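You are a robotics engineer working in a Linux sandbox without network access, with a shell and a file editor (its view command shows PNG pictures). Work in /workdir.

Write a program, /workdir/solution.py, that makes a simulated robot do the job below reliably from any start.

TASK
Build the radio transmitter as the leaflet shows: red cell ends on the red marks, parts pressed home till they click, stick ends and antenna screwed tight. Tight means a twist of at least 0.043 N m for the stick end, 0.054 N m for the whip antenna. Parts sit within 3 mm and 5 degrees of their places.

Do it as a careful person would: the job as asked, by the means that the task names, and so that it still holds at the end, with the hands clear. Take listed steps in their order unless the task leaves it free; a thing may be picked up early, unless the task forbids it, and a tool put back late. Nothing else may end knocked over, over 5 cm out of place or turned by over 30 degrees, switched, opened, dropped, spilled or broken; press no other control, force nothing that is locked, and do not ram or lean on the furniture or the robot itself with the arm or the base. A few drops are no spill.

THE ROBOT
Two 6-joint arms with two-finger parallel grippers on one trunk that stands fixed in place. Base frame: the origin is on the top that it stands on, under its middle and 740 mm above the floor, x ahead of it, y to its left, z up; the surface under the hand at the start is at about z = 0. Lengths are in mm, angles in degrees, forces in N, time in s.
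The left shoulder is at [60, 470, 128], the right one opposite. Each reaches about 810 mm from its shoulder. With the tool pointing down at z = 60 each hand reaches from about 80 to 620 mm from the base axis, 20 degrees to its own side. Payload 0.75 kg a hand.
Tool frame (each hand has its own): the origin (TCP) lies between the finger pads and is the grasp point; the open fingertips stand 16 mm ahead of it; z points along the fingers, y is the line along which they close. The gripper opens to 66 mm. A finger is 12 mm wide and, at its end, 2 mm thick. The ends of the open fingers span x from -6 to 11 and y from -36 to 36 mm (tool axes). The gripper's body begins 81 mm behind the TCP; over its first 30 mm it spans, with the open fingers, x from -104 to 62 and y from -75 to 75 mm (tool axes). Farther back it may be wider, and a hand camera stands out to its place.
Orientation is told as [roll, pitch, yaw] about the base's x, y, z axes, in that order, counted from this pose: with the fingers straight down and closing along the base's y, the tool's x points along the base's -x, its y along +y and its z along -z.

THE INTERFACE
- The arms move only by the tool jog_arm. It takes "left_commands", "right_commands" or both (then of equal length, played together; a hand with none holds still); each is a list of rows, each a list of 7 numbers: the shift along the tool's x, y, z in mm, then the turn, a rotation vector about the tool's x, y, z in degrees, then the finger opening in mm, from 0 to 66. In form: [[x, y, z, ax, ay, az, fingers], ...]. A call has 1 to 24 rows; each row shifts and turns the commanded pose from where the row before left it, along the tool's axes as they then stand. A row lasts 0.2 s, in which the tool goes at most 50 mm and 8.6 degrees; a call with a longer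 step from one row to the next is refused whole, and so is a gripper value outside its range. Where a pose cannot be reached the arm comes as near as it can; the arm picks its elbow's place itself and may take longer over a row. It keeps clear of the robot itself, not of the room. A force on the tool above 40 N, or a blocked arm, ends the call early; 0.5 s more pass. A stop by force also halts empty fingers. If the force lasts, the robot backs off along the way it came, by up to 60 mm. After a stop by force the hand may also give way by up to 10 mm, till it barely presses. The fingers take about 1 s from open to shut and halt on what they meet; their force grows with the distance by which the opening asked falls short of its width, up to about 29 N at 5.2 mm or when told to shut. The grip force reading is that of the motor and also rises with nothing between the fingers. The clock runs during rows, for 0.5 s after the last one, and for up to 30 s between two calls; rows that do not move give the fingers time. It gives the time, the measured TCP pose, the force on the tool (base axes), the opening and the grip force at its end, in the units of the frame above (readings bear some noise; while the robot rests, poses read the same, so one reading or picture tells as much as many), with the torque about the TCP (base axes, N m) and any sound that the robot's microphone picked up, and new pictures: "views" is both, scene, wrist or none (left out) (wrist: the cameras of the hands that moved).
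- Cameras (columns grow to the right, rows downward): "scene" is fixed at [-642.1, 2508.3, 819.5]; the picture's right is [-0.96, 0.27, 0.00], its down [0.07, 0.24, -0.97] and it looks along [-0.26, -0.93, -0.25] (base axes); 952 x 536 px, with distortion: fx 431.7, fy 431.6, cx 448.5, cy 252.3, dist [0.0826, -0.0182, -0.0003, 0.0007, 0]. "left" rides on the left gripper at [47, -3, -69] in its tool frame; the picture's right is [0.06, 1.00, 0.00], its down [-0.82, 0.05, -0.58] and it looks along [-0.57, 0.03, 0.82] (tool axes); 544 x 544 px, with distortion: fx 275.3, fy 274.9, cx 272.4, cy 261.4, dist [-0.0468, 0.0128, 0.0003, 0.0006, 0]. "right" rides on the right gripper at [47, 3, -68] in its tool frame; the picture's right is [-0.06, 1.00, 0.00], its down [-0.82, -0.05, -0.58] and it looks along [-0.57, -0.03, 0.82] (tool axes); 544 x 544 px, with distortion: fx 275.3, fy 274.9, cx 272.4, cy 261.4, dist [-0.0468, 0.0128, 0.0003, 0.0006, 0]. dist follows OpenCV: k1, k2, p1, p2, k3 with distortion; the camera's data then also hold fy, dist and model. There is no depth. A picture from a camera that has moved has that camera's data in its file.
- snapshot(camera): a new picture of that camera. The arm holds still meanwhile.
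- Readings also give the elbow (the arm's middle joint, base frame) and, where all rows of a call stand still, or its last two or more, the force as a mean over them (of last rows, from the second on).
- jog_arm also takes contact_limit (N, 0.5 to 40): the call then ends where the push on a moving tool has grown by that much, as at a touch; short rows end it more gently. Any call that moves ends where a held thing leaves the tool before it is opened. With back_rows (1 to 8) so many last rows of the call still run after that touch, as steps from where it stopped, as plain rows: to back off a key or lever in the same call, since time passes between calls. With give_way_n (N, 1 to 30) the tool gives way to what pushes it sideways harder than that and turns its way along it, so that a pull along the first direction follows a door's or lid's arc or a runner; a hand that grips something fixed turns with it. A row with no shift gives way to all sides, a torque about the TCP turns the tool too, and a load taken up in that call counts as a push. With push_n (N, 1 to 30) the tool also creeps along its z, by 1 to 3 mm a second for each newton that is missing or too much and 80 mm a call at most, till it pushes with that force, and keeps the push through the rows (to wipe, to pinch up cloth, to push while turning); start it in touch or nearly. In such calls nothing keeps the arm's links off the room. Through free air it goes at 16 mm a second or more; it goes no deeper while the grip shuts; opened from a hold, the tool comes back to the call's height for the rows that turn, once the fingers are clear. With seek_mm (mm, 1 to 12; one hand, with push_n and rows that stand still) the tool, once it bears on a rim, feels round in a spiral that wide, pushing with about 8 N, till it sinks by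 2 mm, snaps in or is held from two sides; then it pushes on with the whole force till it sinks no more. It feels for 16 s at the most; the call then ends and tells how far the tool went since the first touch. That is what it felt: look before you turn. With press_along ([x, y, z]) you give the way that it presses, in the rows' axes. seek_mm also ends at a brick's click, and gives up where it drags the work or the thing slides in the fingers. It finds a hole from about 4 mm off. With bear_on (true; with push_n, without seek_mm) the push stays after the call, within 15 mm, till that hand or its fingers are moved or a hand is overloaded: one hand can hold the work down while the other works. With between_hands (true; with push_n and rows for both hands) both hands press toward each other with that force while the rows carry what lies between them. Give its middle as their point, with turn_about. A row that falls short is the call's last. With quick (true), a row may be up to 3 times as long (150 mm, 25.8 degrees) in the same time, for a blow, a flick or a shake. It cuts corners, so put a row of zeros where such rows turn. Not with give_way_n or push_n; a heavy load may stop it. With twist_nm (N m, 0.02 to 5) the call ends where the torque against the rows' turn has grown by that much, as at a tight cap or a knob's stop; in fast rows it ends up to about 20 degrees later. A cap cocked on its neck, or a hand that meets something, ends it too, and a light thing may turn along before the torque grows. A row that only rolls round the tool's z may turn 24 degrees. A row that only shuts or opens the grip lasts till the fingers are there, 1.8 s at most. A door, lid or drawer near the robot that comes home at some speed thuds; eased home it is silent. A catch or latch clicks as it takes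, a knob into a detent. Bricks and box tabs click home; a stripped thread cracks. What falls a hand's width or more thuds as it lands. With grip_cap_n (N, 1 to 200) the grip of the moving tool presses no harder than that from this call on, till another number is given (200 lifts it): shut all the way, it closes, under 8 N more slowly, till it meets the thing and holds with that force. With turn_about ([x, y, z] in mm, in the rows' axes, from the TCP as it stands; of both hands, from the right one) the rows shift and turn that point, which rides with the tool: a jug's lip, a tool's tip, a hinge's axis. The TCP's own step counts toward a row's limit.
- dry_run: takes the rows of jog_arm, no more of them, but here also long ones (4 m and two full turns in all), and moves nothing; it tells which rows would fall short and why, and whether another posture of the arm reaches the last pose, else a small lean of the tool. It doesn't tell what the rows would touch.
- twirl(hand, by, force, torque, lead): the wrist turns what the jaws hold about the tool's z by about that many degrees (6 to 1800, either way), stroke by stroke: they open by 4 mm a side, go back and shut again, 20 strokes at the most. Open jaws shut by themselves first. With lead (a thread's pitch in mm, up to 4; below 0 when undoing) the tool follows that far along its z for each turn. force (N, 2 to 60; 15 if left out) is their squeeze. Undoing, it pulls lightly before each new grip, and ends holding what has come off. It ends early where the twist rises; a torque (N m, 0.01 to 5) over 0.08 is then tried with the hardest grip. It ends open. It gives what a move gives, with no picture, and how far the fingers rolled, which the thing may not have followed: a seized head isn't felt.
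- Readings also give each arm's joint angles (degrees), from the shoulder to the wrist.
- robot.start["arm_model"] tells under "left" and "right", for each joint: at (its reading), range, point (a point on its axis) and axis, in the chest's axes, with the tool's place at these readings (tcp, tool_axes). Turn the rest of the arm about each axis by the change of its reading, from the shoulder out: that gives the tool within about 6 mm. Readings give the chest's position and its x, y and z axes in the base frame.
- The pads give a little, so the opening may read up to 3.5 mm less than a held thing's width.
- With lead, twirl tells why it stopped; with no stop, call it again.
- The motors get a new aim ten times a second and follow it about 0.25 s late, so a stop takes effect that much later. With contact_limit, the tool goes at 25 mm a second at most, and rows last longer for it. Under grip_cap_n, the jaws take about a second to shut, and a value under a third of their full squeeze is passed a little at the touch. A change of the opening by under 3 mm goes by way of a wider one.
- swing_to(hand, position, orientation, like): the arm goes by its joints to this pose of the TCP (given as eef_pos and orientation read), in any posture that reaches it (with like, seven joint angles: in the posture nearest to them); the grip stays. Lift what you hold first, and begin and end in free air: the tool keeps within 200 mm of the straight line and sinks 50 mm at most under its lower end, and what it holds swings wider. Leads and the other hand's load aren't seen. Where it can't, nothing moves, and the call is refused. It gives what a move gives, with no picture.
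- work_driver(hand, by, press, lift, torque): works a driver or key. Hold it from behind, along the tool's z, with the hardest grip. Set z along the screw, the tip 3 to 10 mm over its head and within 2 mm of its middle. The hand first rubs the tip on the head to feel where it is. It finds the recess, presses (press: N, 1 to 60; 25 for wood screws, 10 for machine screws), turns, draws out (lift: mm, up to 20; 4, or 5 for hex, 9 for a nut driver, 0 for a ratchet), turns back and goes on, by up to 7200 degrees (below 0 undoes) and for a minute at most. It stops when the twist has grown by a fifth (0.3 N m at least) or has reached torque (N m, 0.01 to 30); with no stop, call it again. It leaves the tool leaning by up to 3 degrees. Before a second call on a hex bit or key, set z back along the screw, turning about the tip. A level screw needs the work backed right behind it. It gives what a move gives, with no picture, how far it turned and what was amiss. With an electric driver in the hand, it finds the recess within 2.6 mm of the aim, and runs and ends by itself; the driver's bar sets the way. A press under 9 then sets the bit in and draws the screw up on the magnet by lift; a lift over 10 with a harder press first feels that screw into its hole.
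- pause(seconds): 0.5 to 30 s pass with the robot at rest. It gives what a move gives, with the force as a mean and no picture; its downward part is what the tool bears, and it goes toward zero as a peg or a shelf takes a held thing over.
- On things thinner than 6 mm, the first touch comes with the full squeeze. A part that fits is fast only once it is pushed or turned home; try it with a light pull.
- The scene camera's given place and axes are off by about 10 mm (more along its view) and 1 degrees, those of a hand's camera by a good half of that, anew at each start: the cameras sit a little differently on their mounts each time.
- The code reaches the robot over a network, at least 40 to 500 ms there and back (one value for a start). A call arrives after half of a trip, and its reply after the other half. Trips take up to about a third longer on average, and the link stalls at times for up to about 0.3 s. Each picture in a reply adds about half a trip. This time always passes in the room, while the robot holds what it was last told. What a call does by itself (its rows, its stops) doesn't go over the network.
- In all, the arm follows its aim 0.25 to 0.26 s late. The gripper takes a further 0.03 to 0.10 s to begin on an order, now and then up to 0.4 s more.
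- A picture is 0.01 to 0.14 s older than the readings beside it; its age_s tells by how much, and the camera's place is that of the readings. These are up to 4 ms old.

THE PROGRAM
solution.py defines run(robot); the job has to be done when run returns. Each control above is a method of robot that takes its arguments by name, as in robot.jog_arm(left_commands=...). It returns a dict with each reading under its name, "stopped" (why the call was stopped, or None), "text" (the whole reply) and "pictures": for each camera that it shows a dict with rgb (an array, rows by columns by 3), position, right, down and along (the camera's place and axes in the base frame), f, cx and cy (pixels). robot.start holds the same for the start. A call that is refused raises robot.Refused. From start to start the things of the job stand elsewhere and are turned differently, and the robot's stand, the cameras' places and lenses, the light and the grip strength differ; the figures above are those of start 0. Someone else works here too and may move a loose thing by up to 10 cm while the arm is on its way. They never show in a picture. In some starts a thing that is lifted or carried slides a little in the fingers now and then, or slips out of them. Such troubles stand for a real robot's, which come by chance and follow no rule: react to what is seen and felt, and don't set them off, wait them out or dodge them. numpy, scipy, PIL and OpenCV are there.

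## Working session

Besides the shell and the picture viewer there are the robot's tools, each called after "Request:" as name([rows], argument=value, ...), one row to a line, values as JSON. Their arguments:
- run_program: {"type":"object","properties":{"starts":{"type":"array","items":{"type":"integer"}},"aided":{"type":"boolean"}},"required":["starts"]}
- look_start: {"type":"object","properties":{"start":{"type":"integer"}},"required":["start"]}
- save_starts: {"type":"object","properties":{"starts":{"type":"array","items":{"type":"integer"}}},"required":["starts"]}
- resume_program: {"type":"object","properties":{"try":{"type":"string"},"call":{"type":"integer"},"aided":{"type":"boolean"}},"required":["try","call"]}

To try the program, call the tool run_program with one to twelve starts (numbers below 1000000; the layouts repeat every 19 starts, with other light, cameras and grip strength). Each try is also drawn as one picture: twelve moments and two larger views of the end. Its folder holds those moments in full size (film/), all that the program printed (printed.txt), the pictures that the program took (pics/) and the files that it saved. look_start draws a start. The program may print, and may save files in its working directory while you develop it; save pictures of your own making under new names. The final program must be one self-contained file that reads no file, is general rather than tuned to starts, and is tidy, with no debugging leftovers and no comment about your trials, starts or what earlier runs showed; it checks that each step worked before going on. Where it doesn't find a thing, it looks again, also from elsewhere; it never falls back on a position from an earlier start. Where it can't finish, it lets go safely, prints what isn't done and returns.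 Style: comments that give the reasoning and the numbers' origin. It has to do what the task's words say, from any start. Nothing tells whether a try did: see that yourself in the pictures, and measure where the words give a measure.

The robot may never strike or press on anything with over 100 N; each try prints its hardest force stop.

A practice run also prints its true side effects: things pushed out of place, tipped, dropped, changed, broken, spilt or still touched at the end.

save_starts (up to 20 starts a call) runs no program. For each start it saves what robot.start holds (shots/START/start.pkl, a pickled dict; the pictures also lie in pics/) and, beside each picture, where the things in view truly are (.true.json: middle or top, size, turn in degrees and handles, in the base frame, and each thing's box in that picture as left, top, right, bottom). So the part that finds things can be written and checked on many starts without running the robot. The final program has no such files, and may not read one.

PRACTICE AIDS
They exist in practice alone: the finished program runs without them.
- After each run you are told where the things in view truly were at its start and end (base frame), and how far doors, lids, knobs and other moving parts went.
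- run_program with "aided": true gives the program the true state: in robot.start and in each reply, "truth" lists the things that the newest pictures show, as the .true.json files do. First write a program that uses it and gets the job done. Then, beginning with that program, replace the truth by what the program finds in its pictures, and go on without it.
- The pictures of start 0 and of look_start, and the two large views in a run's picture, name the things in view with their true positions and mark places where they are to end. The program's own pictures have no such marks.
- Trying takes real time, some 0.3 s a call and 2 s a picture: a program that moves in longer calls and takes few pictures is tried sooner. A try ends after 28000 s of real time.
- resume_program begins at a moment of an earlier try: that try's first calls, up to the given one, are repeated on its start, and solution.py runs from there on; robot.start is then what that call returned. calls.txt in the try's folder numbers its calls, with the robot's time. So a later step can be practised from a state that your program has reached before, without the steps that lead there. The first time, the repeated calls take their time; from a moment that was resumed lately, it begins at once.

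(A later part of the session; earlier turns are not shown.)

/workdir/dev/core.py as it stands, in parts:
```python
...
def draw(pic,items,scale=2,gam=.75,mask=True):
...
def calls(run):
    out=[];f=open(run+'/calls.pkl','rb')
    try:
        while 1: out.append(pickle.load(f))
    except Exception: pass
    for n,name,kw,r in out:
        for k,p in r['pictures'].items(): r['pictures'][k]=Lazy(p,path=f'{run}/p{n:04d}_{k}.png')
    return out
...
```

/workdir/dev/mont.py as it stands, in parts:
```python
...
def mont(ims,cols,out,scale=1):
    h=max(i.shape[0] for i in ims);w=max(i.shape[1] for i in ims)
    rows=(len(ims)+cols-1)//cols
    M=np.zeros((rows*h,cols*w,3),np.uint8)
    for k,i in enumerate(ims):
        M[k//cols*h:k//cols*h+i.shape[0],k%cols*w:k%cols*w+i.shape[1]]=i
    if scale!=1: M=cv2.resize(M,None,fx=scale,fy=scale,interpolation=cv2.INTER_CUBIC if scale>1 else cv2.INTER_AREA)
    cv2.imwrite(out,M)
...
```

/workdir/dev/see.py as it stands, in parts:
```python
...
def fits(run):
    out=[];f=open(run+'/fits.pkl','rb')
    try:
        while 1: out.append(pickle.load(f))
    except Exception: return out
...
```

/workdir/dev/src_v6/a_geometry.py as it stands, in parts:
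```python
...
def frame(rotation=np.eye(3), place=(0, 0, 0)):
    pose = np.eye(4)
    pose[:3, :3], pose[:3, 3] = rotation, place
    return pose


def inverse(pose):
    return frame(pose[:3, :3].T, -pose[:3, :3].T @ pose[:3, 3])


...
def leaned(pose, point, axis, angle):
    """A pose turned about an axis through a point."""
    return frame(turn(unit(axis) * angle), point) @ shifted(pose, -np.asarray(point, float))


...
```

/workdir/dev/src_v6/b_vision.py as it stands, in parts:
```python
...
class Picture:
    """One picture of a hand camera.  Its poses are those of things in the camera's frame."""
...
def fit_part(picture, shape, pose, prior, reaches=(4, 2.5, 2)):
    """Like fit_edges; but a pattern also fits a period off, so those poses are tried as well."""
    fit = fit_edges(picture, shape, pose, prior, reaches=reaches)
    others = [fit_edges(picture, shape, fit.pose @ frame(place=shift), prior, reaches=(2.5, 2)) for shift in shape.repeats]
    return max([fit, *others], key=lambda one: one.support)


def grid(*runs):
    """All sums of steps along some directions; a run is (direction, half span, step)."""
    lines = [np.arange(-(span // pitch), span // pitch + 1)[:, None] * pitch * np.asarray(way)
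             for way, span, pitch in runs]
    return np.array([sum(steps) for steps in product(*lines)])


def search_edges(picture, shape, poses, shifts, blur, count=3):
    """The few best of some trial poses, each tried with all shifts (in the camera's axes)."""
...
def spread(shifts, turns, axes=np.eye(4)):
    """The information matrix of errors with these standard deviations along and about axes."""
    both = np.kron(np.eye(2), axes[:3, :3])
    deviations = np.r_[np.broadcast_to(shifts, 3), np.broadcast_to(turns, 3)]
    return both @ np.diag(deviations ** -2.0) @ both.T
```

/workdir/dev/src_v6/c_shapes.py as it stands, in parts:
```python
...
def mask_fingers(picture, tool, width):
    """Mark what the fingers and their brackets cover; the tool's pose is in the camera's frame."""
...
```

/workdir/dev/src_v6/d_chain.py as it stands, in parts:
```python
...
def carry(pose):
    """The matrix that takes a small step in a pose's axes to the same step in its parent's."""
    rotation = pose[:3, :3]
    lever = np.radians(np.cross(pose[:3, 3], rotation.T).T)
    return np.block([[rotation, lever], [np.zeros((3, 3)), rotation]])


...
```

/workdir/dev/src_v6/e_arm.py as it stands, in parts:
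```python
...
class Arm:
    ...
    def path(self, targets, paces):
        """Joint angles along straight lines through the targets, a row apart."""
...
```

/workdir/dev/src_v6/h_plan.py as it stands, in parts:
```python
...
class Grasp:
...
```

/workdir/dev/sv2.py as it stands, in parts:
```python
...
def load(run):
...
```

```bash
cd /workdir; python - <<'P'
import json,glob,os
T={int(l.split()[0]):l.split()[1]+' '+l.split()[-1] for l in open('runs/027_start102/calls.txt') if l.split()[0].isdigit()}
for f in sorted(glob.glob('runs/027_start102/pics/*.json')):
    b=os.path.basename(f);n=int(b.split('_')[0])
    if 'scene' in b or 'true' in b: continue
    d=json.load(open(f))
    print(b[:-5],T.get(n,''),[round(x) for x in d['position']],[round(x,2) for x in d['along']])
P
```

```text
000_left  [335, 295, 290] [0.57, 0.04, -0.82]
000_right  [304, -44, 287] [0.57, -0.05, -0.82]
002_right 3.9 jog_arm [224, -388, 271] [0.54, 0.21, -0.82]
005_right 7.2 jog_arm [223, -390, 271] [0.54, 0.21, -0.82]
007_right 9.3 swing_to [223, -390, 271] [0.54, 0.21, -0.82]
009_left 12.6 jog_arm [225, 388, 270] [0.54, -0.22, -0.81]
012_left 15.5 jog_arm [224, 389, 270] [0.54, -0.22, -0.82]
014_left 22.0 jog_arm [224, 389, 270] [0.54, -0.22, -0.81]
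015_left 26.5 jog_arm [261, 180, 331] [0.36, -0.45, -0.82]
017_left 34.1 jog_arm [253, 190, 224] [0.36, -0.45, -0.82]
018_left 38.6 jog_arm [240, 139, 201] [0.52, 0.27, -0.81]
022_left 55.5 jog_arm [298, 184, 198] [-0.39, -0.41, -0.83]
023_left 60.1 jog_arm [220, 232, 172] [0.48, -0.67, -0.57]
027_left 78.1 jog_arm [268, 133, 213] [-0.01, 0.51, -0.86]
030_right 87.9 jog_arm [236, 56, 202] [0.3, 0.77, -0.56]
031_right 89.9 jog_arm [280, 83, 179] [-0.37, 0.58, -0.72]
035_right 100.8 jog_arm [217, 113, 192] [0.67, 0.14, -0.73]
036_right 104.1 jog_arm [234, 69, 156] [0.32, 0.78, -0.53]
040_right 112.8 jog_arm [280, 132, 211] [-0.37, -0.09, -0.93]
044_left 124.3 jog_arm [208, 429, 328] [0.56, -0.11, -0.82]
045_left 126.8 jog_arm [158, 386, 331] [0.46, -0.34, -0.82]
047_left 148.0 jog_arm [87, 320, 330] [0.14, -0.56, -0.81]
048_left 150.1 jog_arm [144, 147, 328] [0.19, -0.55, -0.82]
050_left 153.3 jog_arm [300, 121, 329] [0.36, -0.45, -0.82]
051_left 154.8 jog_arm [448, 363, 329] [0.56, -0.12, -0.82]
053_left 161.1 jog_arm [313, 349, 328] [0.54, -0.21, -0.82]
055_right 165.2 jog_arm [209, -425, 327] [0.58, 0.08, -0.81]
057_right 167.6 jog_arm [157, -383, 330] [0.49, 0.32, -0.81]
058_right 169.6 jog_arm [82, -316, 328] [0.16, 0.56, -0.81]
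059_right 171.4 jog_arm [143, -144, 327] [0.21, 0.54, -0.81]
061_right 175.0 jog_arm [299, -117, 328] [0.39, 0.43, -0.82]
062_right 176.0 jog_arm [449, -358, 327] [0.57, 0.09, -0.81]
063_right 177.4 jog_arm [310, -346, 328] [0.56, 0.19, -0.81]
067_left 187.3 jog_arm [388, 289, 138] [0.47, -0.33, -0.82]
073_left 200.8 jog_arm [387, 292, 137] [0.46, -0.33, -0.83]
074_left 203.1 jog_arm [280, 203, 146] [-0.02, -0.58, -0.81]
075_left 204.7 jog_arm [280, 203, 131] [-0.02, -0.58, -0.81]
079_left 211.1 jog_arm [280, 202, 122] [-0.02, -0.57, -0.82]
087_left 227.8 jog_arm [308, 26, 138] [0.57, -0.11, -0.81]
095_left 243.8 jog_arm [306, 29, 132] [0.57, -0.11, -0.81]
096_left 246.0 jog_arm [321, 122, 145] [-0.01, -0.59, -0.81]
098_left 249.2 jog_arm [321, 122, 132] [-0.01, -0.58, -0.81]
101_left 253.7 jog_arm [321, 122, 122] [-0.02, -0.58, -0.82]
109_left 268.5 jog_arm [450, 86, 130] [0.58, -0.41, -0.7]
110_left 270.7 jog_arm [453, 86, 130] [0.55, -0.44, -0.71]
111_left 274.2 jog_arm [453, 87, 130] [0.56, -0.44, -0.7]
118_left 285.6 jog_arm [453, 88, 125] [0.55, -0.44, -0.71]
119_left 287.0 jog_arm [332, 290, 136] [-0.04, -0.71, -0.7]
121_left 294.1 jog_arm [333, 293, 123] [-0.03, -0.71, -0.71]
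122_left 296.0 jog_arm [331, 294, 121] [-0.03, -0.71, -0.71]
123_left 297.6 jog_arm [331, 293, 121] [-0.03, -0.71, -0.71]
127_left 307.1 jog_arm [331, 293, 111] [-0.03, -0.71, -0.71]
134_left 318.9 jog_arm [183, -52, 120] [0.03, -0.7, -0.71]
140_left 333.0 jog_arm [183, -50, 116] [0.03, -0.7, -0.71]
141_left 334.4 jog_arm [292, 166, 137] [0.33, -0.63, -0.7]
142_left 335.8 jog_arm [291, 169, 123] [0.34, -0.61, -0.71]
147_left 347.3 jog_arm [291, 169, 108] [0.34, -0.62, -0.71]
152_right 354.3 jog_arm [394, -129, 125] [0.53, 0.23, -0.81]
158_right 370.6 jog_arm [396, -130, 124] [0.52, 0.24, -0.82]
159_right 371.6 jog_arm [130, -60, 107] [0.06, 0.58, -0.81]
167_right 393.9 jog_arm [129, -60, 124] [0.06, 0.57, -0.82]
169_left 397.1 jog_arm [133, 30, 130] [0.03, -0.58, -0.82]
178_left 416.4 jog_arm [133, 29, 128] [0.04, -0.58, -0.82]
179_left 418.4 jog_arm [286, 222, 148] [0.51, -0.29, -0.81]
180_left 420.2 jog_arm [286, 222, 134] [0.51, -0.29, -0.81]
185_left 427.9 jog_arm [286, 223, 121] [0.51, -0.29, -0.81]
190_left 438.6 jog_arm [112, 72, 130] [-0.43, 0.37, -0.82]
196_left 450.8 jog_arm [113, 69, 127] [-0.43, 0.37, -0.82]
199_left 455.2 jog_arm [222, 158, 137] [0.02, 0.59, -0.81]
200_left 457.2 jog_arm [222, 156, 123] [0.02, 0.59, -0.81]
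202_left 463.1 jog_arm [222, 157, 122] [0.02, 0.59, -0.81]
208_left 481.0 jog_arm [222, 157, 108] [0.02, 0.59, -0.81]
216_right 502.0 jog_arm [364, -170, 109] [0.23, 0.79, -0.57]
223_right 526.5 jog_arm [363, -169, 106] [0.22, 0.79, -0.57]
224_right 528.8 jog_arm [208, 56, 118] [0.08, 0.82, -0.57]
225_right 532.2 jog_arm [211, 51, 104] [0.1, 0.88, -0.47]
226_right 534.2 jog_arm [209, 51, 104] [0.09, 0.88, -0.47]
231_right 545.3 jog_arm [209, 51, 91] [0.09, 0.88, -0.46]
232_right 546.9 jog_arm [156, -212, 116] [0.33, 0.46, -0.83]
239_right 560.5 jog_arm [144, -228, 121] [0.43, 0.66, -0.62]
242_left 569.8 jog_arm [263, 181, 328] [0.36, -0.45, -0.82]
243_left 572.5 jog_arm [207, 429, 329] [0.56, -0.12, -0.82]
244_left 575.0 jog_arm [157, 386, 329] [0.46, -0.34, -0.82]
245_left 578.3 jog_arm [88, 318, 331] [0.14, -0.56, -0.82]
246_left 580.8 jog_arm [145, 147, 329] [0.19, -0.55, -0.81]
247_left 582.5 jog_arm [301, 120, 329] [0.36, -0.45, -0.82]
248_left 585.0 jog_arm [449, 363, 330] [0.56, -0.12, -0.82]
249_left 587.5 jog_arm [311, 350, 328] [0.54, -0.21, -0.82]
252_right 595.8 jog_arm [210, -425, 329] [0.58, 0.09, -0.81]
253_right 599.1 jog_arm [155, -385, 328] [0.49, 0.32, -0.81]
254_right 601.6 jog_arm [83, -314, 328] [0.16, 0.56, -0.81]
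255_right 615.7 jog_arm [142, -146, 328] [0.21, 0.54, -0.82]
256_right 617.7 jog_arm [295, -119, 327] [0.39, 0.43, -0.81]
257_right 619.5 jog_arm [451, -360, 327] [0.57, 0.08, -0.82]
258_right 620.9 jog_arm [312, -346, 327] [0.55, 0.19, -0.81]
259_right 622.3 jog_arm [140, -230, 109] [0.46, 0.69, -0.56]
266_right 635.8 jog_arm [141, -231, 111] [0.46, 0.68, -0.57]
267_right 637.4 jog_arm [209, 57, 117] [0.1, 0.82, -0.57]
268_right 639.0 jog_arm [209, 58, 106] [0.1, 0.82, -0.57]
271_right 642.8 jog_arm [209, 58, 96] [0.09, 0.82, -0.57]
272_right 644.4 jog_arm [149, -221, 105] [0.37, 0.53, -0.76]
280_right 657.5 jog_arm [145, -228, 115] [0.43, 0.65, -0.63]
282_left 659.9 jog_arm [261, 178, 328] [0.36, -0.45, -0.82]
283_left 663.6 jog_arm [206, 429, 330] [0.56, -0.12, -0.82]
284_left 668.0 jog_arm [160, 386, 329] [0.46, -0.34, -0.82]
285_left 670.0 jog_arm [88, 319, 329] [0.13, -0.56, -0.82]
286_left 671.8 jog_arm [144, 148, 329] [0.18, -0.55, -0.82]
287_left 673.2 jog_arm [301, 122, 328] [0.36, -0.45, -0.82]
288_left 674.2 jog_arm [450, 364, 329] [0.56, -0.12, -0.82]
290_left 679.9 jog_arm [313, 350, 327] [0.53, -0.21, -0.82]
292_right 683.5 jog_arm [204, -426, 330] [0.58, 0.09, -0.81]
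293_right 685.7 jog_arm [157, -382, 328] [0.49, 0.32, -0.81]
294_right 687.3 jog_arm [81, -314, 328] [0.16, 0.56, -0.81]
295_right 689.0 jog_arm [144, -144, 326] [0.21, 0.54, -0.81]
296_right 690.6 jog_arm [297, -117, 328] [0.39, 0.43, -0.81]
297_right 692.2 jog_arm [449, -359, 327] [0.58, 0.09, -0.81]
298_right 693.0 jog_arm [313, -347, 327] [0.55, 0.18, -0.81]
299_right 695.0 jog_arm [142, -232, 109] [0.46, 0.69, -0.56]
307_right 709.7 jog_arm [142, -232, 110] [0.45, 0.69, -0.57]
308_right 711.6 jog_arm [208, 57, 115] [0.1, 0.81, -0.57]
309_right 714.0 jog_arm [210, 56, 104] [0.1, 0.82, -0.57]
310_right 718.5 jog_arm [208, 57, 103] [0.1, 0.82, -0.57]
314_right 725.9 jog_arm [208, 58, 94] [0.1, 0.82, -0.57]
316_right 729.1 jog_arm [209, 57, 106] [0.11, 0.81, -0.57]
317_right 729.9 jog_arm [207, 58, 105] [0.11, 0.81, -0.57]
318_right 731.9 jog_arm [207, 58, 104] [0.11, 0.81, -0.57]
323_right 741.9 jog_arm [207, 58, 93] [0.11, 0.82, -0.57]
330_left 759.1 jog_arm [452, 174, 136] [0.03, -0.57, -0.82]
335_left 767.7 jog_arm [451, 176, 132] [0.02, -0.56, -0.83]
336_left 769.3 jog_arm [222, 209, 147] [-0.01, -0.57, -0.82]
337_left 770.1 jog_arm [220, 204, 132] [-0.01, -0.56, -0.83]
338_left 772.2 jog_arm [219, 203, 131] [-0.0, -0.57, -0.82]
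345_left 786.6 jog_arm [220, 203, 114] [-0.01, -0.56, -0.83]
349_left 792.3 jog_arm [269, 494, 152] [0.4, -0.15, -0.91]
356_left 808.9 jog_arm [267, 495, 154] [0.39, -0.15, -0.91]
357_left 810.3 jog_arm [274, 129, 155] [0.0, -0.42, -0.91]
358_left 811.1 jog_arm [276, 138, 140] [-0.0, -0.51, -0.86]
359_left 813.2 jog_arm [276, 137, 140] [-0.0, -0.51, -0.86]
361_left 816.0 jog_arm [275, 130, 146] [0.01, -0.42, -0.91]
365_left 826.1 jog_arm [275, 130, 132] [-0.0, -0.42, -0.91]
369_left 836.5 jog_arm [275, 149, 165] [-0.0, -0.56, -0.83]
371_left 840.8 jog_arm [180, 407, 157] [0.24, -0.11, -0.96]
372_left 842.4 jog_arm [179, 407, 157] [0.24, -0.12, -0.96]
377_left 849.9 jog_arm [178, 407, 156] [0.23, -0.12, -0.97]
379_left 852.4 jog_arm [278, 198, 155] [-0.01, 0.28, -0.96]
381_left 858.8 jog_arm [279, 198, 142] [-0.01, 0.28, -0.96]
382_left 860.4 jog_arm [278, 199, 141] [-0.01, 0.28, -0.96]
386_left 866.6 jog_arm [279, 198, 131] [-0.0, 0.27, -0.96]
390_left 876.2 jog_arm [277, 166, 166] [0.01, 0.58, -0.82]
392_left 880.0 jog_arm [390, 421, 121] [0.62, 0.36, -0.7]
399_left 896.9 jog_arm [388, 426, 120] [0.61, 0.36, -0.7]
401_left 900.0 jog_arm [280, 271, 140] [-0.01, -0.7, -0.71]
403_left 906.6 jog_arm [280, 271, 127] [-0.01, -0.7, -0.71]
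408_left 927.9 jog_arm [279, 271, 113] [-0.01, -0.7, -0.72]
413_left 944.3 jog_arm [168, 234, 143] [-0.24, -0.04, -0.97]
418_left 961.0 jog_arm [166, 235, 142] [-0.25, -0.04, -0.97]
419_left 967.8 jog_arm [271, 115, 160] [0.02, -0.26, -0.97]
420_left 971.8 jog_arm [273, 117, 146] [0.02, -0.26, -0.97]
427_left 998.5 jog_arm [272, 116, 132] [0.02, -0.26, -0.97]
431_left 1015.7 jog_arm [329, 136, 130] [0.51, -0.27, -0.82]
437_left 1036.3 jog_arm [330, 135, 126] [0.51, -0.26, -0.82]
438_left 1038.0 jog_arm [273, 152, 172] [0.0, -0.59, -0.81]
439_left 1039.0 jog_arm [275, 152, 158] [-0.0, -0.58, -0.81]
440_left 1040.2 jog_arm [275, 152, 155] [-0.01, -0.58, -0.82]
441_left 1041.7 jog_arm [275, 151, 156] [-0.01, -0.58, -0.82]
444_left 1045.0 jog_arm [275, 150, 149] [-0.0, -0.58, -0.81]
450_left 1061.2 jog_arm [282, 56, 195] [-0.1, 0.56, -0.82]
452_left 1064.6 jog_arm [284, 56, 147] [-0.11, 0.57, -0.81]
456_left 1070.2 jog_arm [284, 56, 146] [-0.12, 0.57, -0.81]
460_left 1080.8 jog_arm [284, 56, 146] [-0.12, 0.57, -0.81]
465_left 1091.0 jog_arm [284, 56, 146] [-0.12, 0.57, -0.81]
469_left 1100.0 jog_arm [284, 56, 146] [-0.12, 0.57, -0.81]
473_left 1108.6 jog_arm [284, 56, 146] [-0.13, 0.58, -0.81]
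477_left 1115.2 jog_arm [283, 56, 146] [-0.13, 0.58, -0.81]
491_left 1157.4 jog_arm [283, 56, 144] [-0.13, 0.58, -0.81]
501_right 1188.6 jog_arm [534, -190, 122] [0.66, 0.3, -0.69]
512_right 1223.3 jog_arm [531, -183, 112] [0.64, 0.3, -0.71]
513_right 1224.5 jog_arm [127, -71, 94] [0.05, 0.71, -0.7]
519_right 1245.2 jog_arm [130, -69, 115] [0.06, 0.72, -0.7]
521_left 1250.2 swing_to [133, 33, 131] [0.03, -0.58, -0.82]
527_left 1260.3 jog_arm [133, 33, 125] [0.03, -0.57, -0.82]
528_left 1261.7 jog_arm [280, 259, 173] [-0.0, -0.57, -0.82]
529_left 1267.0 jog_arm [278, 262, 158] [-0.01, -0.57, -0.82]
532_left 1274.9 jog_arm [278, 262, 150] [-0.01, -0.57, -0.82]
537_left 1286.8 jog_arm [294, 171, 193] [-0.21, 0.54, -0.82]
539_left 1290.0 jog_arm [296, 173, 146] [-0.22, 0.54, -0.81]
543_left 1299.3 jog_arm [296, 174, 146] [-0.23, 0.53, -0.81]
548_left 1309.9 jog_arm [296, 174, 145] [-0.23, 0.53, -0.82]
553_left 1322.3 jog_arm [296, 172, 149] [-0.22, 0.54, -0.81]
557_left 1328.8 jog_arm [295, 173, 149] [-0.22, 0.54, -0.81]
561_left 1342.3 jog_arm [294, 173, 149] [-0.23, 0.54, -0.81]
566_left 1353.8 jog_arm [296, 172, 148] [-0.22, 0.54, -0.82]
580_left 1398.4 jog_arm [296, 171, 149] [-0.21, 0.54, -0.81]
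588_right 1425.5 jog_arm [435, -114, 178] [0.65, 0.3, -0.7]
593_right 1439.7 jog_arm [434, -114, 178] [0.65, 0.3, -0.7]
595_right 1443.1 jog_arm [128, -68, 117] [0.06, 0.68, -0.73]
601_right 1456.2 jog_arm [131, -69, 174] [0.05, 0.7, -0.71]
603_left  [134, 35, 181] [0.03, -0.56, -0.82]
608_left  [135, 32, 181] [0.04, -0.57, -0.82]
609_left  [297, 196, 165] [0.28, -0.49, -0.82]
610_left  [295, 198, 147] [0.28, -0.49, -0.82]
613_left  [294, 197, 140] [0.28, -0.49, -0.82]
618_left  [332, 112, 215] [-0.2, 0.54, -0.82]
621_left  [337, 114, 121] [-0.21, 0.55, -0.81]
627_left  [333, 113, 121] [-0.21, 0.54, -0.81]
631_left  [332, 114, 121] [-0.21, 0.55, -0.81]
636_left  [334, 114, 124] [-0.21, 0.54, -0.81]
640_left  [334, 115, 124] [-0.21, 0.54, -0.81]
652_left  [335, 116, 127] [-0.22, 0.53, -0.82]
```

```bash
cd /workdir && cat dev/mont.py | head -20; python - <<'P'
import cv2,numpy as np
ims=[cv2.imread(f'runs/027_start102/pics/{n}_right.png') for n in (223,224,226,231,268,271,314,323)]
ims=[cv2.resize(i[100:440,100:440],(400,400)) for i in ims]
cv2.imwrite('tmp/m.png',np.vstack([np.hstack(ims[:4]),np.hstack(ims[4:])]))
P
```

```text
import sys,cv2,numpy as np
def mont(ims,cols,out,scale=1):
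    h=max(i.shape[0] for i in ims);w=max(i.shape[1] for i in ims)
    rows=(len(ims)+cols-1)//cols
    M=np.zeros((rows*h,cols*w,3),np.uint8)
    for k,i in enumerate(ims):
        M[k//cols*h:k//cols*h+i.shape[0],k%cols*w:k%cols*w+i.shape[1]]=i
    if scale!=1: M=cv2.resize(M,None,fx=scale,fy=scale,interpolation=cv2.INTER_CUBIC if scale>1 else cv2.INTER_AREA)
    cv2.imwrite(out,M)
if __name__=='__main__':
    mont([cv2.imread(f) for f in sys.argv[4:]],int(sys.argv[2]),sys.argv[1],float(sys.argv[3]))
```

View /workdir/tmp/m.png

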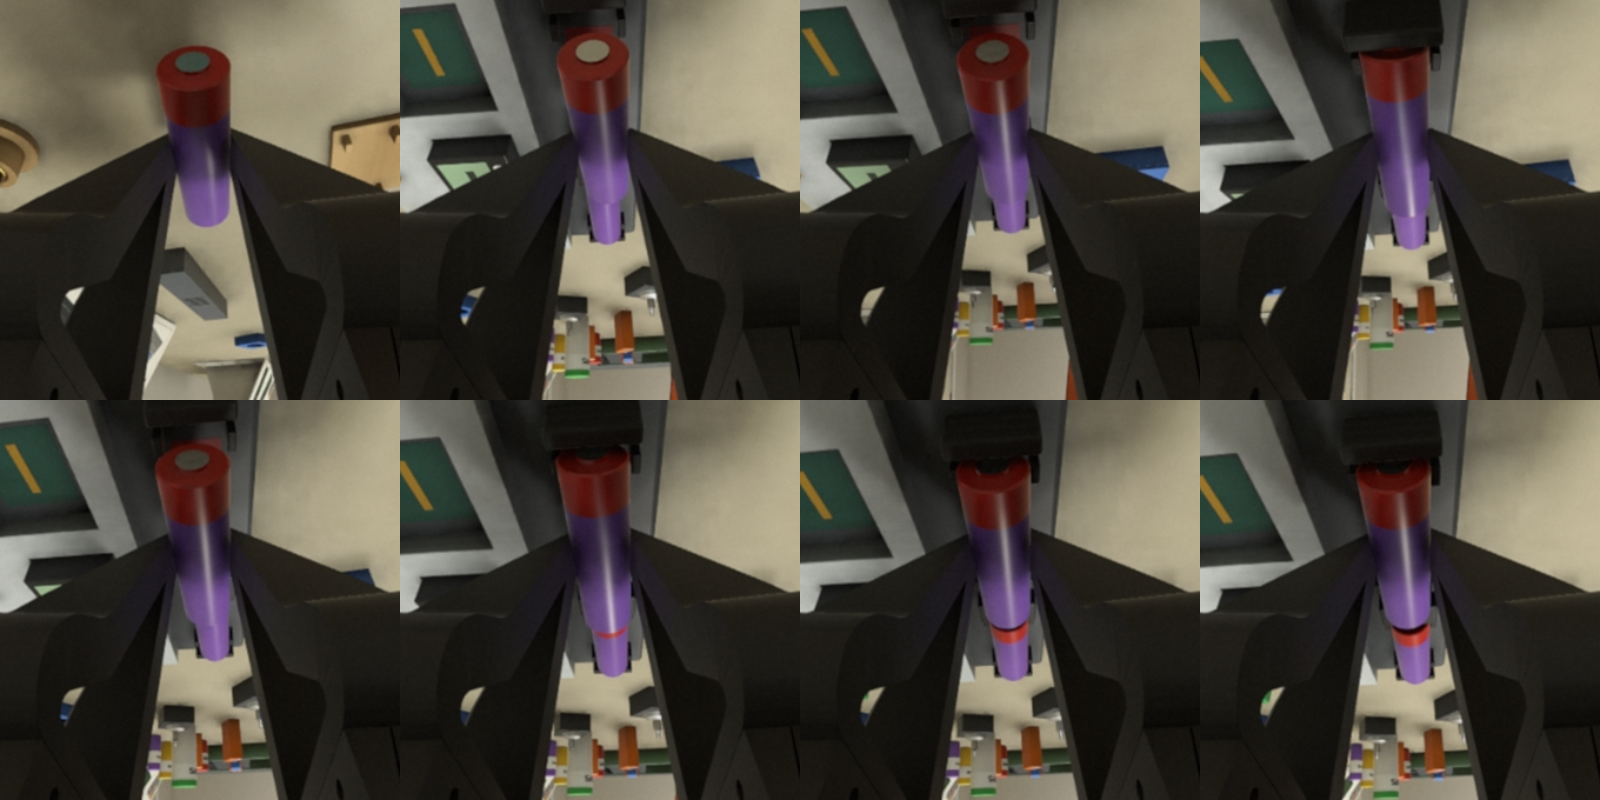

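```bash
cd /workdir && cat dev/see.py | head -60; cat runs/027_start102/pics/224_right.json; grep -n -E "PLAN|held|ENTER|BLOCK" runs/028_start102/log.txt | grep -A8 "PLAN cell"
```

```text
from core import *
import types;_m=types.ModuleType('prog');_m.__dict__.update(globals());sys.modules['prog']=_m
KINDS={k.name:k for k in LEAFLET}
def fits(run):
    out=[];f=open(run+'/fits.pkl','rb')
    try:
        while 1: out.append(pickle.load(f))
    except Exception: return out
def show(run,ns,crop=(0,400,0,544),scale=1.1,cols=3,dots=True):
    C={c[0]:c for c in calls(run)};F=fits(run);ims=[]
    for n in ns:
        side=[k for k in C[n][3]['pictures'] if k!='scene'][0];pic=Picture(C[n][3]['pictures'][side]);items=[]
        for m,tag,sd,what,T,mount,w in [f[:7] for f in F if f[0]==n and f[1] in('case','held','pick','left')]:
            if mount is not None: mask_fingers(pic,inverse(mount),w)
            if tag=='case':
                sh=Shape(2.).add(CASE,np.eye(4))
                for k,P in what: sh.add(KINDS[k].shape,P)
                for _,h in items: sh.add(_,inverse(T)@h,edges=False)
            else: sh=KINDS[what].shape
            items.append((sh,T))
        im=draw(pic,items if dots else [],3,mask=False);im=im[crop[0]*3:crop[1]*3,crop[2]*3:crop[3]*3];im=cv2.resize(im,None,fx=scale/3,fy=scale/3,interpolation=cv2.INTER_AREA);cv2.putText(im,str(n),(5,22),0,.8,(0,0,255),2);ims.append(im)
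    mont(ims,cols,'/workdir/tmp/a.png')
if __name__=='__main__':
    import argparse;p=argparse.ArgumentParser();p.add_argument('n',nargs='+',type=int);p.add_argument('-r',default=last());p.add_argument('-c',default='0,400,0,544');p.add_argument('-s',type=float,default=.8);p.add_argument('-k',type=int,default=3);p.add_argument('-p',action='store_true');a=p.parse_args()
    show(a.r if '/' in a.r else glob.glob('/workdir/runs/'+a.r+'*')[0],a.n,tuple(map(int,a.c.split(','))),a.s,a.k,not a.p)
{"position": [207.9, 55.7, 118.1], "right": [-0.993, 0.116, 0.0211], "down": [0.0831, 0.562, 0.823], "along": [0.0837, 0.819, -0.5677], "f": 275.3, "cx": 272.4, "cy": 261.4, "fy": 274.9, "dist": [-0.0468, 0.0128, 0.0003, 0.0006, 0], "model": "radial", "age_s": 0.028}290:[154 513s] PLAN cell [ 77.86 101.62] left 0 -10 1.56  [ 40. -42.] 0.00
299:[160 528s]    held 0.83 84.67 change [-0.4  -0.02  0.87 -0.01  0.62  0.16] vs ideal [-1.12 -0.02  1.27 -0.01  0.62  0.16] w 16.40 
301:[161 533s]    held 0.62 62.75 change [-0.49 -0.03  0.49  0.    0.72 -0.01] vs ideal [-1.61 -0.05  1.76 -0.01  1.34  0.16] w 16.40 
305:[162 537s]    held 0.52 52.67 change [-0.56 -0.02  0.54  0.01  0.77 -0.03] vs ideal [-1.67 -0.04  1.81 -0.01  1.39  0.13] w 16.40 
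317:[167 551s]    held 0.40 33.65 change [-0.73 -0.02  0.71  0.    0.86 -0.01] vs ideal [-1.84 -0.04  1.99 -0.01  1.48  0.16] w 16.40 
320:[167 551s]   ENTERED cell 0 23.48
329:[172 564s] PLAN cell [ 382.81 -106.43] right 180 0 9.00 relay [135.   0.] -90.00
339:[179 580s]    held 0.77 73.57 change [-0.06  0.01 -1.87 -0.   -0.37 -0.12] vs ideal [-1.16  0.01 -0.94 -0.   -0.37 -0.12] w 16.40 
341:[180 586s]    held 0.76 72.84 change [-0.86  0.02 -1.16 -0.    1.01  0.2 ] vs ideal [-2.01  0.03 -2.11 -0.    0.64  0.08] w 16.40 
353:[187 599s] PLAN cell [135.56   0.26] left 0 0 0.00  [-40. -42.] 0.00
363:[194 615s]    held 0.72 72.74 change [ 0.24 -0.07 -0.41  0.   -0.59 -0.09] vs ideal [ 0.82 -0.07  0.19  0.   -0.59 -0.09] w 16.40 
365:[195 620s]    held 0.73 76.06 change [-1.46  0.07  1.95 -0.01  2.59  0.11] vs ideal [-0.66  0.    2.12 -0.    2.01  0.02] w 16.40 SLID
369:[196 624s]    held 0.60 62.07 change [-0.01  0.05  0.   -0.01 -0.01  0.06] vs ideal [-0.67  0.06  2.12 -0.01  2.    0.08] w 16.40 
379:[200 636s]    held 0.63 58.79 change [-0.57 -0.03  0.5   0.   -0.74 -0.03] vs ideal [-1.21 -0.02  2.64  0.    1.26 -0.01] w 16.40 
382:[200 636s]   ENTERED cell 0 25.78
393:[206 649s] PLAN cover [455.63 132.8 ] left 180 0 0.01  [  0. -42.] 180.00
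402:[212 662s]    held 1.00 342.21 change [-0.15 -0.09  0.48 -0.23  0.    0.24] vs ideal [-0.49 -0.09  0.58 -0.23  0.    0.24] w 27.70 
404:[213 668s]    held 1.00 342.15 change [ 0.03  0.01  0.06 -0.01 -0.05 -0.01] vs ideal [-0.46 -0.08  0.64 -0.24 -0.05  0.24] w 27.70 
```

```bash
cd /workdir/dev && cat core.py && cat > c102.py <<'P'
from see import *
import json
def load_pic(f):
    d=json.load(open(f[:-4]+'.json'));d['rgb']=cv2.imread(f)[...,::-1].copy();return Picture(d)
F=fits('/workdir/runs/028_start102')
mount=[f[5] for f in F if f[1]=='held' and f[2]=='right'][0]
tool=inverse(mount)
g=Grasp(CELL,None,180,20)
for yaw in (0,180):
  for lean in (20,-20):
    g=Grasp(CELL,None,yaw,lean);p=load_pic('/workdir/runs/027_start102/pics/223_right.png');mask_fingers(p,tool,16.4)
    f=fit_part(p,CELL.shape,tool@inverse(g.tool),spread(2,3));print(yaw,lean,f.support)
    if f.support>.6: best=f.pose;G=g
ims=[]
pose=inverse(tool)@best
for n in (223,224,225,226,231,266,267,268,271):
    p=load_pic(f'/workdir/runs/027_start102/pics/{n}_right.png');mask_fingers(p,tool,16.4)
    axes=inverse(pose)@frame(place=Z*(TIP-4));ap=np.linalg.inv(carry(axes))
    prior=lambda s,pv: ap.T@spread((s,.125,s),(.175,pv,.25))@ap
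    f=fit_part(p,CELL.shape,tool@pose,prior(.7,2));print(n,round(f.support,2),gap(best,f.pose))
    trials=[tool@leaned(pose,Z*(TIP-4),Y,a) for a in range(-24,25,4)]
    for st in search_edges(p,CELL.shape,trials,grid((tool[:3,0],8,1),(tool[:3,2],9,1.5)),3):
        o=fit_part(p,CELL.shape,st,prior(3,5),(6,4,2.5,2));print('     ',round(o.support,2),gap(best,o.pose))
    im=draw(p,[(CELL.shape,f.pose)],5,mask=False)[120*5:330*5,200*5:350*5];ims.append(cv2.resize(im,None,fx=.5,fy=.5,interpolation=cv2.INTER_AREA))
mont(ims,5,'/workdir/tmp/a.png')
P
python c102.py
```

```text
import glob,sys
sys.path.insert(0,'/workdir/dev')
for _f in sorted(glob.glob('/workdir/src/[a-y]_*.py')): exec(compile(open(_f).read(),_f,'exec'))
import pickle,time
from mont import mont
np.set_printoptions(precision=2,suppress=True,linewidth=170)
def draw(pic,items,scale=2,gam=.75,mask=True):
    im=(255*(np.clip(pic.colours[...,::-1],0,255)/255)**gam).astype(np.uint8)
    im=cv2.resize(im,None,fx=scale,fy=scale,interpolation=cv2.INTER_CUBIC)
    if mask:
        cs,_=cv2.findContours(cv2.resize(pic.free,None,fx=scale,fy=scale,interpolation=0),cv2.RETR_LIST,cv2.CHAIN_APPROX_SIMPLE);cv2.drawContours(im,cs,-1,(0,160,255),1)
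    for shape,T in items:
        p,uv,n,t,w=shape.outline(pic,T)
        if len(p)==0: continue
        off,st=pic.edges(uv,n,t,2)
        for q,o,s in zip(uv,off,st): cv2.circle(im,tuple((((q+.5)*scale-.5)*16).astype(int).tolist()),14,(0,255,0) if abs(o)<1 and s>.09 else (255,0,255),-1,cv2.LINE_AA,4)
    return im
def fit_dims(keys,views,rounds=(4,3,2,2),verbose=True,sig=3):
    """views: list of dict(pic,make,pose,prior[,expected]); joint GN on D[keys] and the poses (Schur)."""
    D0={k:D[k] for k in keys}
    for v in views: v.setdefault('expected',v['pose'])
    for reach in rounds:
        n=len(keys);H=np.eye(n)/sig**2;b=np.array([D0[k]-D[k] for k in keys])/sig**2;rs=[]
        for v in views:
            pic=v['pic'];shape=v['make']();f=fit_edges(pic,shape,v['pose'],v['prior'],v['expected'],(reach,reach));T=v['pose']=f.pose;v['fit']=f
            eq=edge_equations(pic,shape,T,reach)
            if eq is None: continue
            P,found,nn,J,w,clear=eq;uv=pic.project(apply(T,P));r=((found-uv)*nn).sum(1);t=w*clear/(1+(3.5*r/reach)**2)**2/EDGE_NOISE**2
            eye=inverse(T)[:3,3];allp=lambda s:np.concatenate([s.edges,*s._flanks(eye)])[:,0];A=allp(shape)
            from scipy.spatial import cKDTree
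            idx=cKDTree(A).query(P)[1];K=np.zeros((len(P),n))
            for i,k in enumerate(keys):
                for e in (1e-4,-1e-4):
                    D[k]+=e;B=allp(v['make']());D[k]-=e
                    if len(B)==len(A): K[:,i]=((pic.project(apply(T,B[idx]))-uv)*nn).sum(1)/e;break
            Hjj=J.T@(J*t[:,None])+v['prior'];Hjk=J.T@(K*t[:,None]);S=np.linalg.solve(Hjj,Hjk)
            H+=K.T@(K*t[:,None])-Hjk.T@S;b+=K.T@(t*r)-S.T@(J.T@(t*r)+v['prior']@gap(T,v['expected']));rs+=list(r[clear>.5])
        d=np.linalg.solve(H,b)
        for k,x in zip(keys,d): D[k]+=x
    sd=np.sqrt(np.diag(np.linalg.inv(H)))
    if verbose: print('median miss %.2f'%np.median(np.abs(rs)),'support %.2f'%np.mean([v['fit'].support for v in views]),' '.join('%s=%.2f(%.2f)'%(k,D[k],s) for k,s in zip(keys,sd)))
NAMES={'screen module':'screen','button module':'button','stick gimbal':'gimbal','gimbal bezel':'bezel','trim wheel':'wheel','stick end':'end','round cell':'cell','battery cover':'cover','whip antenna':'antenna'}
def zoom(pic,items,n=300,pad=1.35,**kw):
    shape,T=items[0];uv=shape.outline(pic,T,clipped=False)[1];c=(uv.min(0)+uv.max(0))/2;h=max(np.ptp(uv,axis=0).max()/2*pad,12);k=int(min(6,np.ceil(n/2/h)))
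    im=draw(pic,items,k,**kw);M=np.array([[n/2/h/k,0,n/2-(c[0]+.5)*n/2/h],[0,n/2/h/k,n/2-(c[1]+.5)*n/2/h]])
    return cv2.warpAffine(im,M,(n,n))
def calls(run):
    out=[];f=open(run+'/calls.pkl','rb')
    try:
        while 1: out.append(pickle.load(f))
    except Exception: pass
    for n,name,kw,r in out:
        for k,p in r['pictures'].items(): r['pictures'][k]=Lazy(p,path=f'{run}/p{n:04d}_{k}.png')
    return out
class Lazy(dict):
    def __missing__(s,k):
        if k!='rgb': raise KeyError(k)
        return cv2.imread(s['path'])[...,::-1].copy()
def last(k=1): return sorted(glob.glob('/workdir/runs/*'))[-k]
0 20 0.06418273654539196
0 -20 0.07797975438600158
180 20 0.0846060253179785
180 -20 0.9003589909403845
223 0.91 [ 0.01 -0.    0.01 -0.   -0.01 -0.  ]
      0.9 [ 0.01 -0.    0.01  0.   -0.    0.  ]
      0.9 [-0.    0.   -0.   -0.   -0.01 -0.01]
      0.8 [ 0.03  0.   -0.37  0.   -0.64 -0.  ]
224 0.07 [-0.5  -0.   -0.26 -0.01  1.19 -0.01]
      0.56 [ 1.42  0.11 -7.63  0.03 -6.36  0.04]
      0.56 [ 1.35  0.05 -7.    0.04 -5.37  0.15]
      0.55 [ 1.35  0.05 -6.97  0.04 -5.33  0.14]
225 0.09 [-0.39 -0.01 -0.22 -0.02  1.18 -0.07]
      0.65 [ 1.59  0.13 -7.15  0.04 -6.22  0.11]
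      0.66 [ 1.56  0.13 -7.23  0.03 -6.26  0.1 ]
      0.65 [ 1.61  0.13 -7.1   0.04 -6.2   0.12]
226 0.05 [-0.31 -0.   -0.34 -0.01  0.87 -0.04]
      0.67 [ 1.54  0.12 -7.26  0.04 -6.25  0.1 ]
      0.67 [ 1.52  0.12 -7.31  0.03 -6.27  0.09]
      0.67 [ 1.52  0.12 -7.26  0.04 -6.2   0.1 ]
231 0.15 [-0.3   0.03 -0.04  0.01 -0.16  0.02]
      0.45 [-6.22  0.07 -1.69 -0.11 23.13 -0.05]
      0.51 [-7.85 -0.02 -4.68 -0.12 21.75 -0.09]
      0.5 [-7.82 -0.02 -4.66 -0.12 21.7  -0.11]
266 0.8 [ 0.2   0.02 -0.32  0.05  0.19  0.3 ]
      0.79 [ 0.2   0.02 -0.33  0.05  0.18  0.3 ]
      0.79 [ 0.2   0.02 -0.33  0.04  0.18  0.3 ]
      0.75 [ 0.19  0.06 -0.72  0.02 -0.4   0.23]
267 0.68 [ 0.42  0.15 -0.15  0.05  0.11  0.28]
      0.68 [ 0.4   0.14 -0.22  0.04  0.05  0.27]
      0.68 [ 0.43  0.15 -0.15  0.05  0.1   0.27]
      0.68 [ 0.45  0.15 -0.11  0.06  0.12  0.28]
268 0.72 [ 0.59  0.16 -0.02  0.05  0.03  0.26]
      0.71 [0.63 0.15 0.03 0.05 0.02 0.26]
      0.71 [ 0.63  0.16 -0.01  0.04 -0.03  0.25]
      0.7 [ 0.52  0.16 -0.68  0.04 -0.78  0.3 ]
271 0.19 [ 0.26 -0.01  0.02 -0.02  0.31 -0.08]
      0.55 [-6.56  0.08 -0.6   0.03 15.36  0.28]
      0.56 [-0.55  0.22  0.27  0.06  6.49  0.32]
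      0.52 [-6.03  0.09  0.92  0.05 17.33  0.3 ]
```

View /workdir/tmp/a.png

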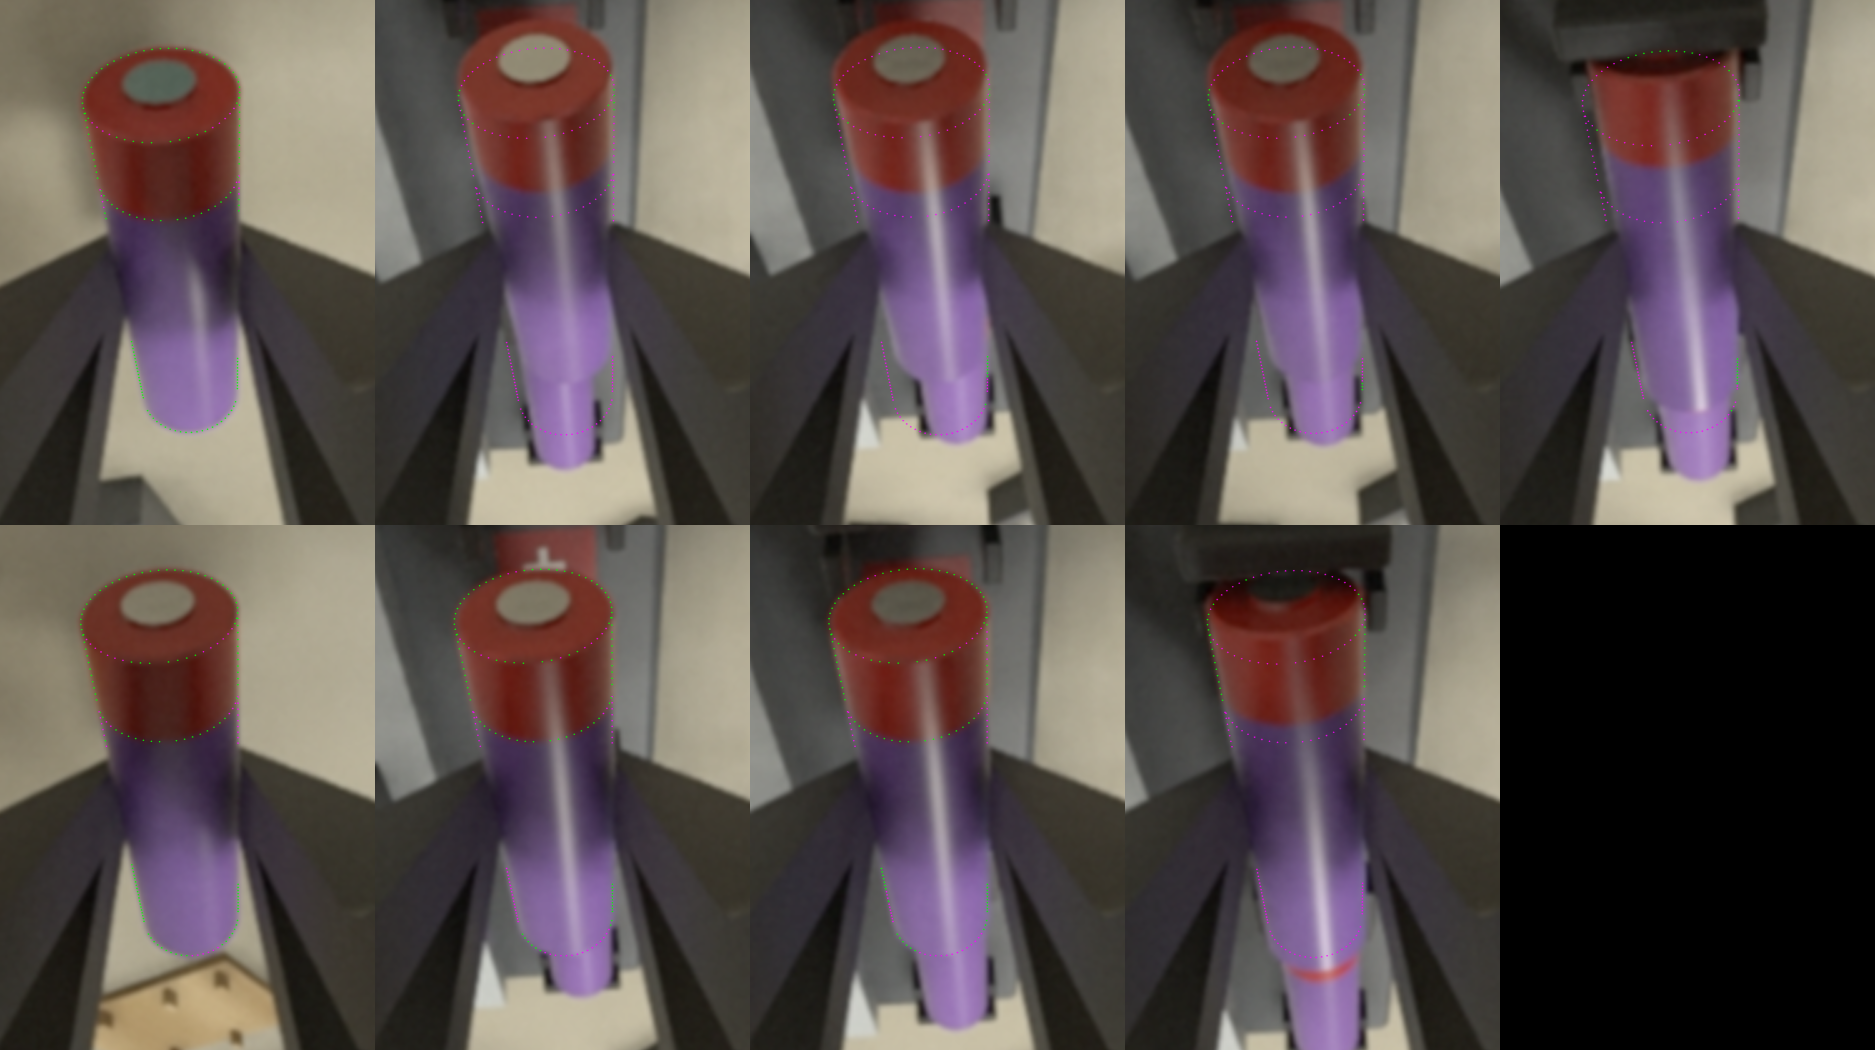

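```bash
cd /workdir/dev && cat > slips.py <<'P'
from see import *
for run in sorted(glob.glob('/workdir/runs/0[12]*')):
    try: C=calls(run)
    except Exception: continue
    for i,(n,name,kw,r) in enumerate(C):
        if r.get('stopped') and 'left the tool' in str(r['stopped']):
            side='left' if 'left_commands' in kw else 'right'
            p=C[i-1][3];print(run[-11:],n,side,'z before',p[side+'_eef_pos'],'after',r[side+'_eef_pos'],'w',p[side+'_width'],r[side+'_width'],'rows',len(kw.get(side+'_commands',[])),'dt %.1f'%(r['clock']-p['clock']),r.get('heard'))
P
python slips.py; cd ..; grep -h -E "TROUBLE" runs/02[0-8]*/log.txt | cut -d']' -f2 | cut -c1-60 | sort | uniq -c; grep -h -E "ENTERED" runs/02[3-8]*/log.txt | awk '{print $4,($4=="stick"?$6:$5)}' | sort | uniq -c; grep -c SLID runs/02[3-8]*/log.txt | tr '\n' ' ' | sed 's/runs\///g;s/\/log.txt//g'
```

```text
022_start43 174 right z before [146.0, -50.9, 17.5] after [146.0, -50.9, 57.7] w 16.4 0.0 rows 7 dt 2.7 None
024_start48 359 right z before [357.9, -38.9, 79.4] after [361.9, -43.5, 78.1] w 12.9 0.0 rows 23 dt 3.7 None
026_start60 218 right z before [214.6, 80.2, 73.2] after [340.0, -12.7, 125.8] w 38.9 0.0 rows 13 dt 2.5 thud
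026_start70 170 right z before [123.9, -108.3, 60.8] after [159.1, -76.3, 114.8] w 16.2 0.0 rows 24 dt 2.6 None
026_start70 195 right z before [159.7, -103.7, 17.7] after [159.8, -103.4, 58.8] w 16.2 0.0 rows 9 dt 2.8 None
      2  TROUBLE a pose is out of reach
      2  TROUBLE no antenna is within reach
     15  TROUBLE no cover is within reach
      3  TROUBLE no stick end is within reach
      3  TROUBLE the antenna is not where it was
      1  TROUBLE the bezel is not where it was
      1  TROUBLE the button does not go into its place
      2  TROUBLE the button is not where it was
      2  TROUBLE the case is not where it was
      6  TROUBLE the cover does not go into its place
     10  TROUBLE the cover is not where it was
      2  TROUBLE the fingers have lost the antenna
      1  TROUBLE the right arm was stopped: stopped in row 7 (right 
      3  TROUBLE the right arm was stopped: stopped in row 9 (right 
      2  TROUBLE the screen is not where it was
      2  TROUBLE the stick end is not where it was
      2  TROUBLE the wheel is not where it was
     24 antenna 0
      1 antenna 3
     44 bezel 0
      5 bezel 1
      1 bezel 3
     50 button 0
     41 cell 0
      4 cell 1
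      5 cell 2
     22 cover 0
      2 cover 1
      1 cover 2
     48 gimbal 0
      2 gimbal 1
     25 screen 0
     48 stick 0
      4 stick 1
     47 wheel 0
      2 wheel 1
      1 wheel 2
023_start45:0 024_start48:4 024_start49:2 024_start50:1 024_start51:8 024_start52:2 024_start53:11 024_start54:4 024_start55:1 024_start56:6 024_start57:2 024_start64:3 024_start65:10 025_start51:1 026_start58:2 026_start59:2 026_start60:2 026_start61:2 026_start62:1 026_start63:3 026_start66:2 026_start67:4 026_start70:1 026_start72:2 026_start75:0 026_start76:4 028_start102:5 
```

```bash
cd /workdir && cat runs/027_start101/printed.txt; python - <<'P'
import json,glob,os
last=None
for f in sorted(glob.glob('runs/027_start101/pics/*.json')):
    b=os.path.basename(f);n=int(b.split('_')[0])
    if 'scene' in b or 'true' in b: continue
    d=json.load(open(f))
    if n>70 and d['position'][2]>300 and last[1][2]<300 and not getattr(json,'x',0): print(last,b);json.x=1
    last=b,d['position']
P
```

```text
Trouble: the left arm was stopped: stopped in row 9 (left hand): the held thing left the tool; the commanded pose is now the measured one.
The transmitter is built.
('262_left.json', [282.4, 292.2, 147.1]) 264_left.json
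```

```bash
cd /workdir && python - <<'P'
import cv2,numpy as np,glob
fs=sorted(f for f in glob.glob('runs/027_start101/pics/*_left.png') if 240<=int(f.split('/')[-1][:3])<=300)
print(fs)
ims=[cv2.resize(cv2.imread(f),(300,300)) for f in fs][:18]
while len(ims)%6: ims.append(0*ims[0])
cv2.imwrite('tmp/m.png',np.vstack([np.hstack(ims[i:i+6]) for i in range(0,len(ims),6)]))
P
```

```text
['runs/027_start101/pics/243_left.png', 'runs/027_start101/pics/244_left.png', 'runs/027_start101/pics/245_left.png', 'runs/027_start101/pics/246_left.png', 'runs/027_start101/pics/252_left.png', 'runs/027_start101/pics/256_left.png', 'runs/027_start101/pics/257_left.png', 'runs/027_start101/pics/262_left.png', 'runs/027_start101/pics/264_left.png', 'runs/027_start101/pics/266_left.png', 'runs/027_start101/pics/267_left.png', 'runs/027_start101/pics/268_left.png', 'runs/027_start101/pics/269_left.png', 'runs/027_start101/pics/270_left.png', 'runs/027_start101/pics/271_left.png', 'runs/027_start101/pics/272_left.png', 'runs/027_start101/pics/283_left.png', 'runs/027_start101/pics/289_left.png', 'runs/027_start101/pics/290_left.png', 'runs/027_start101/pics/291_left.png', 'runs/027_start101/pics/294_left.png', 'runs/027_start101/pics/298_left.png', 'runs/027_start101/pics/300_left.png']
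```

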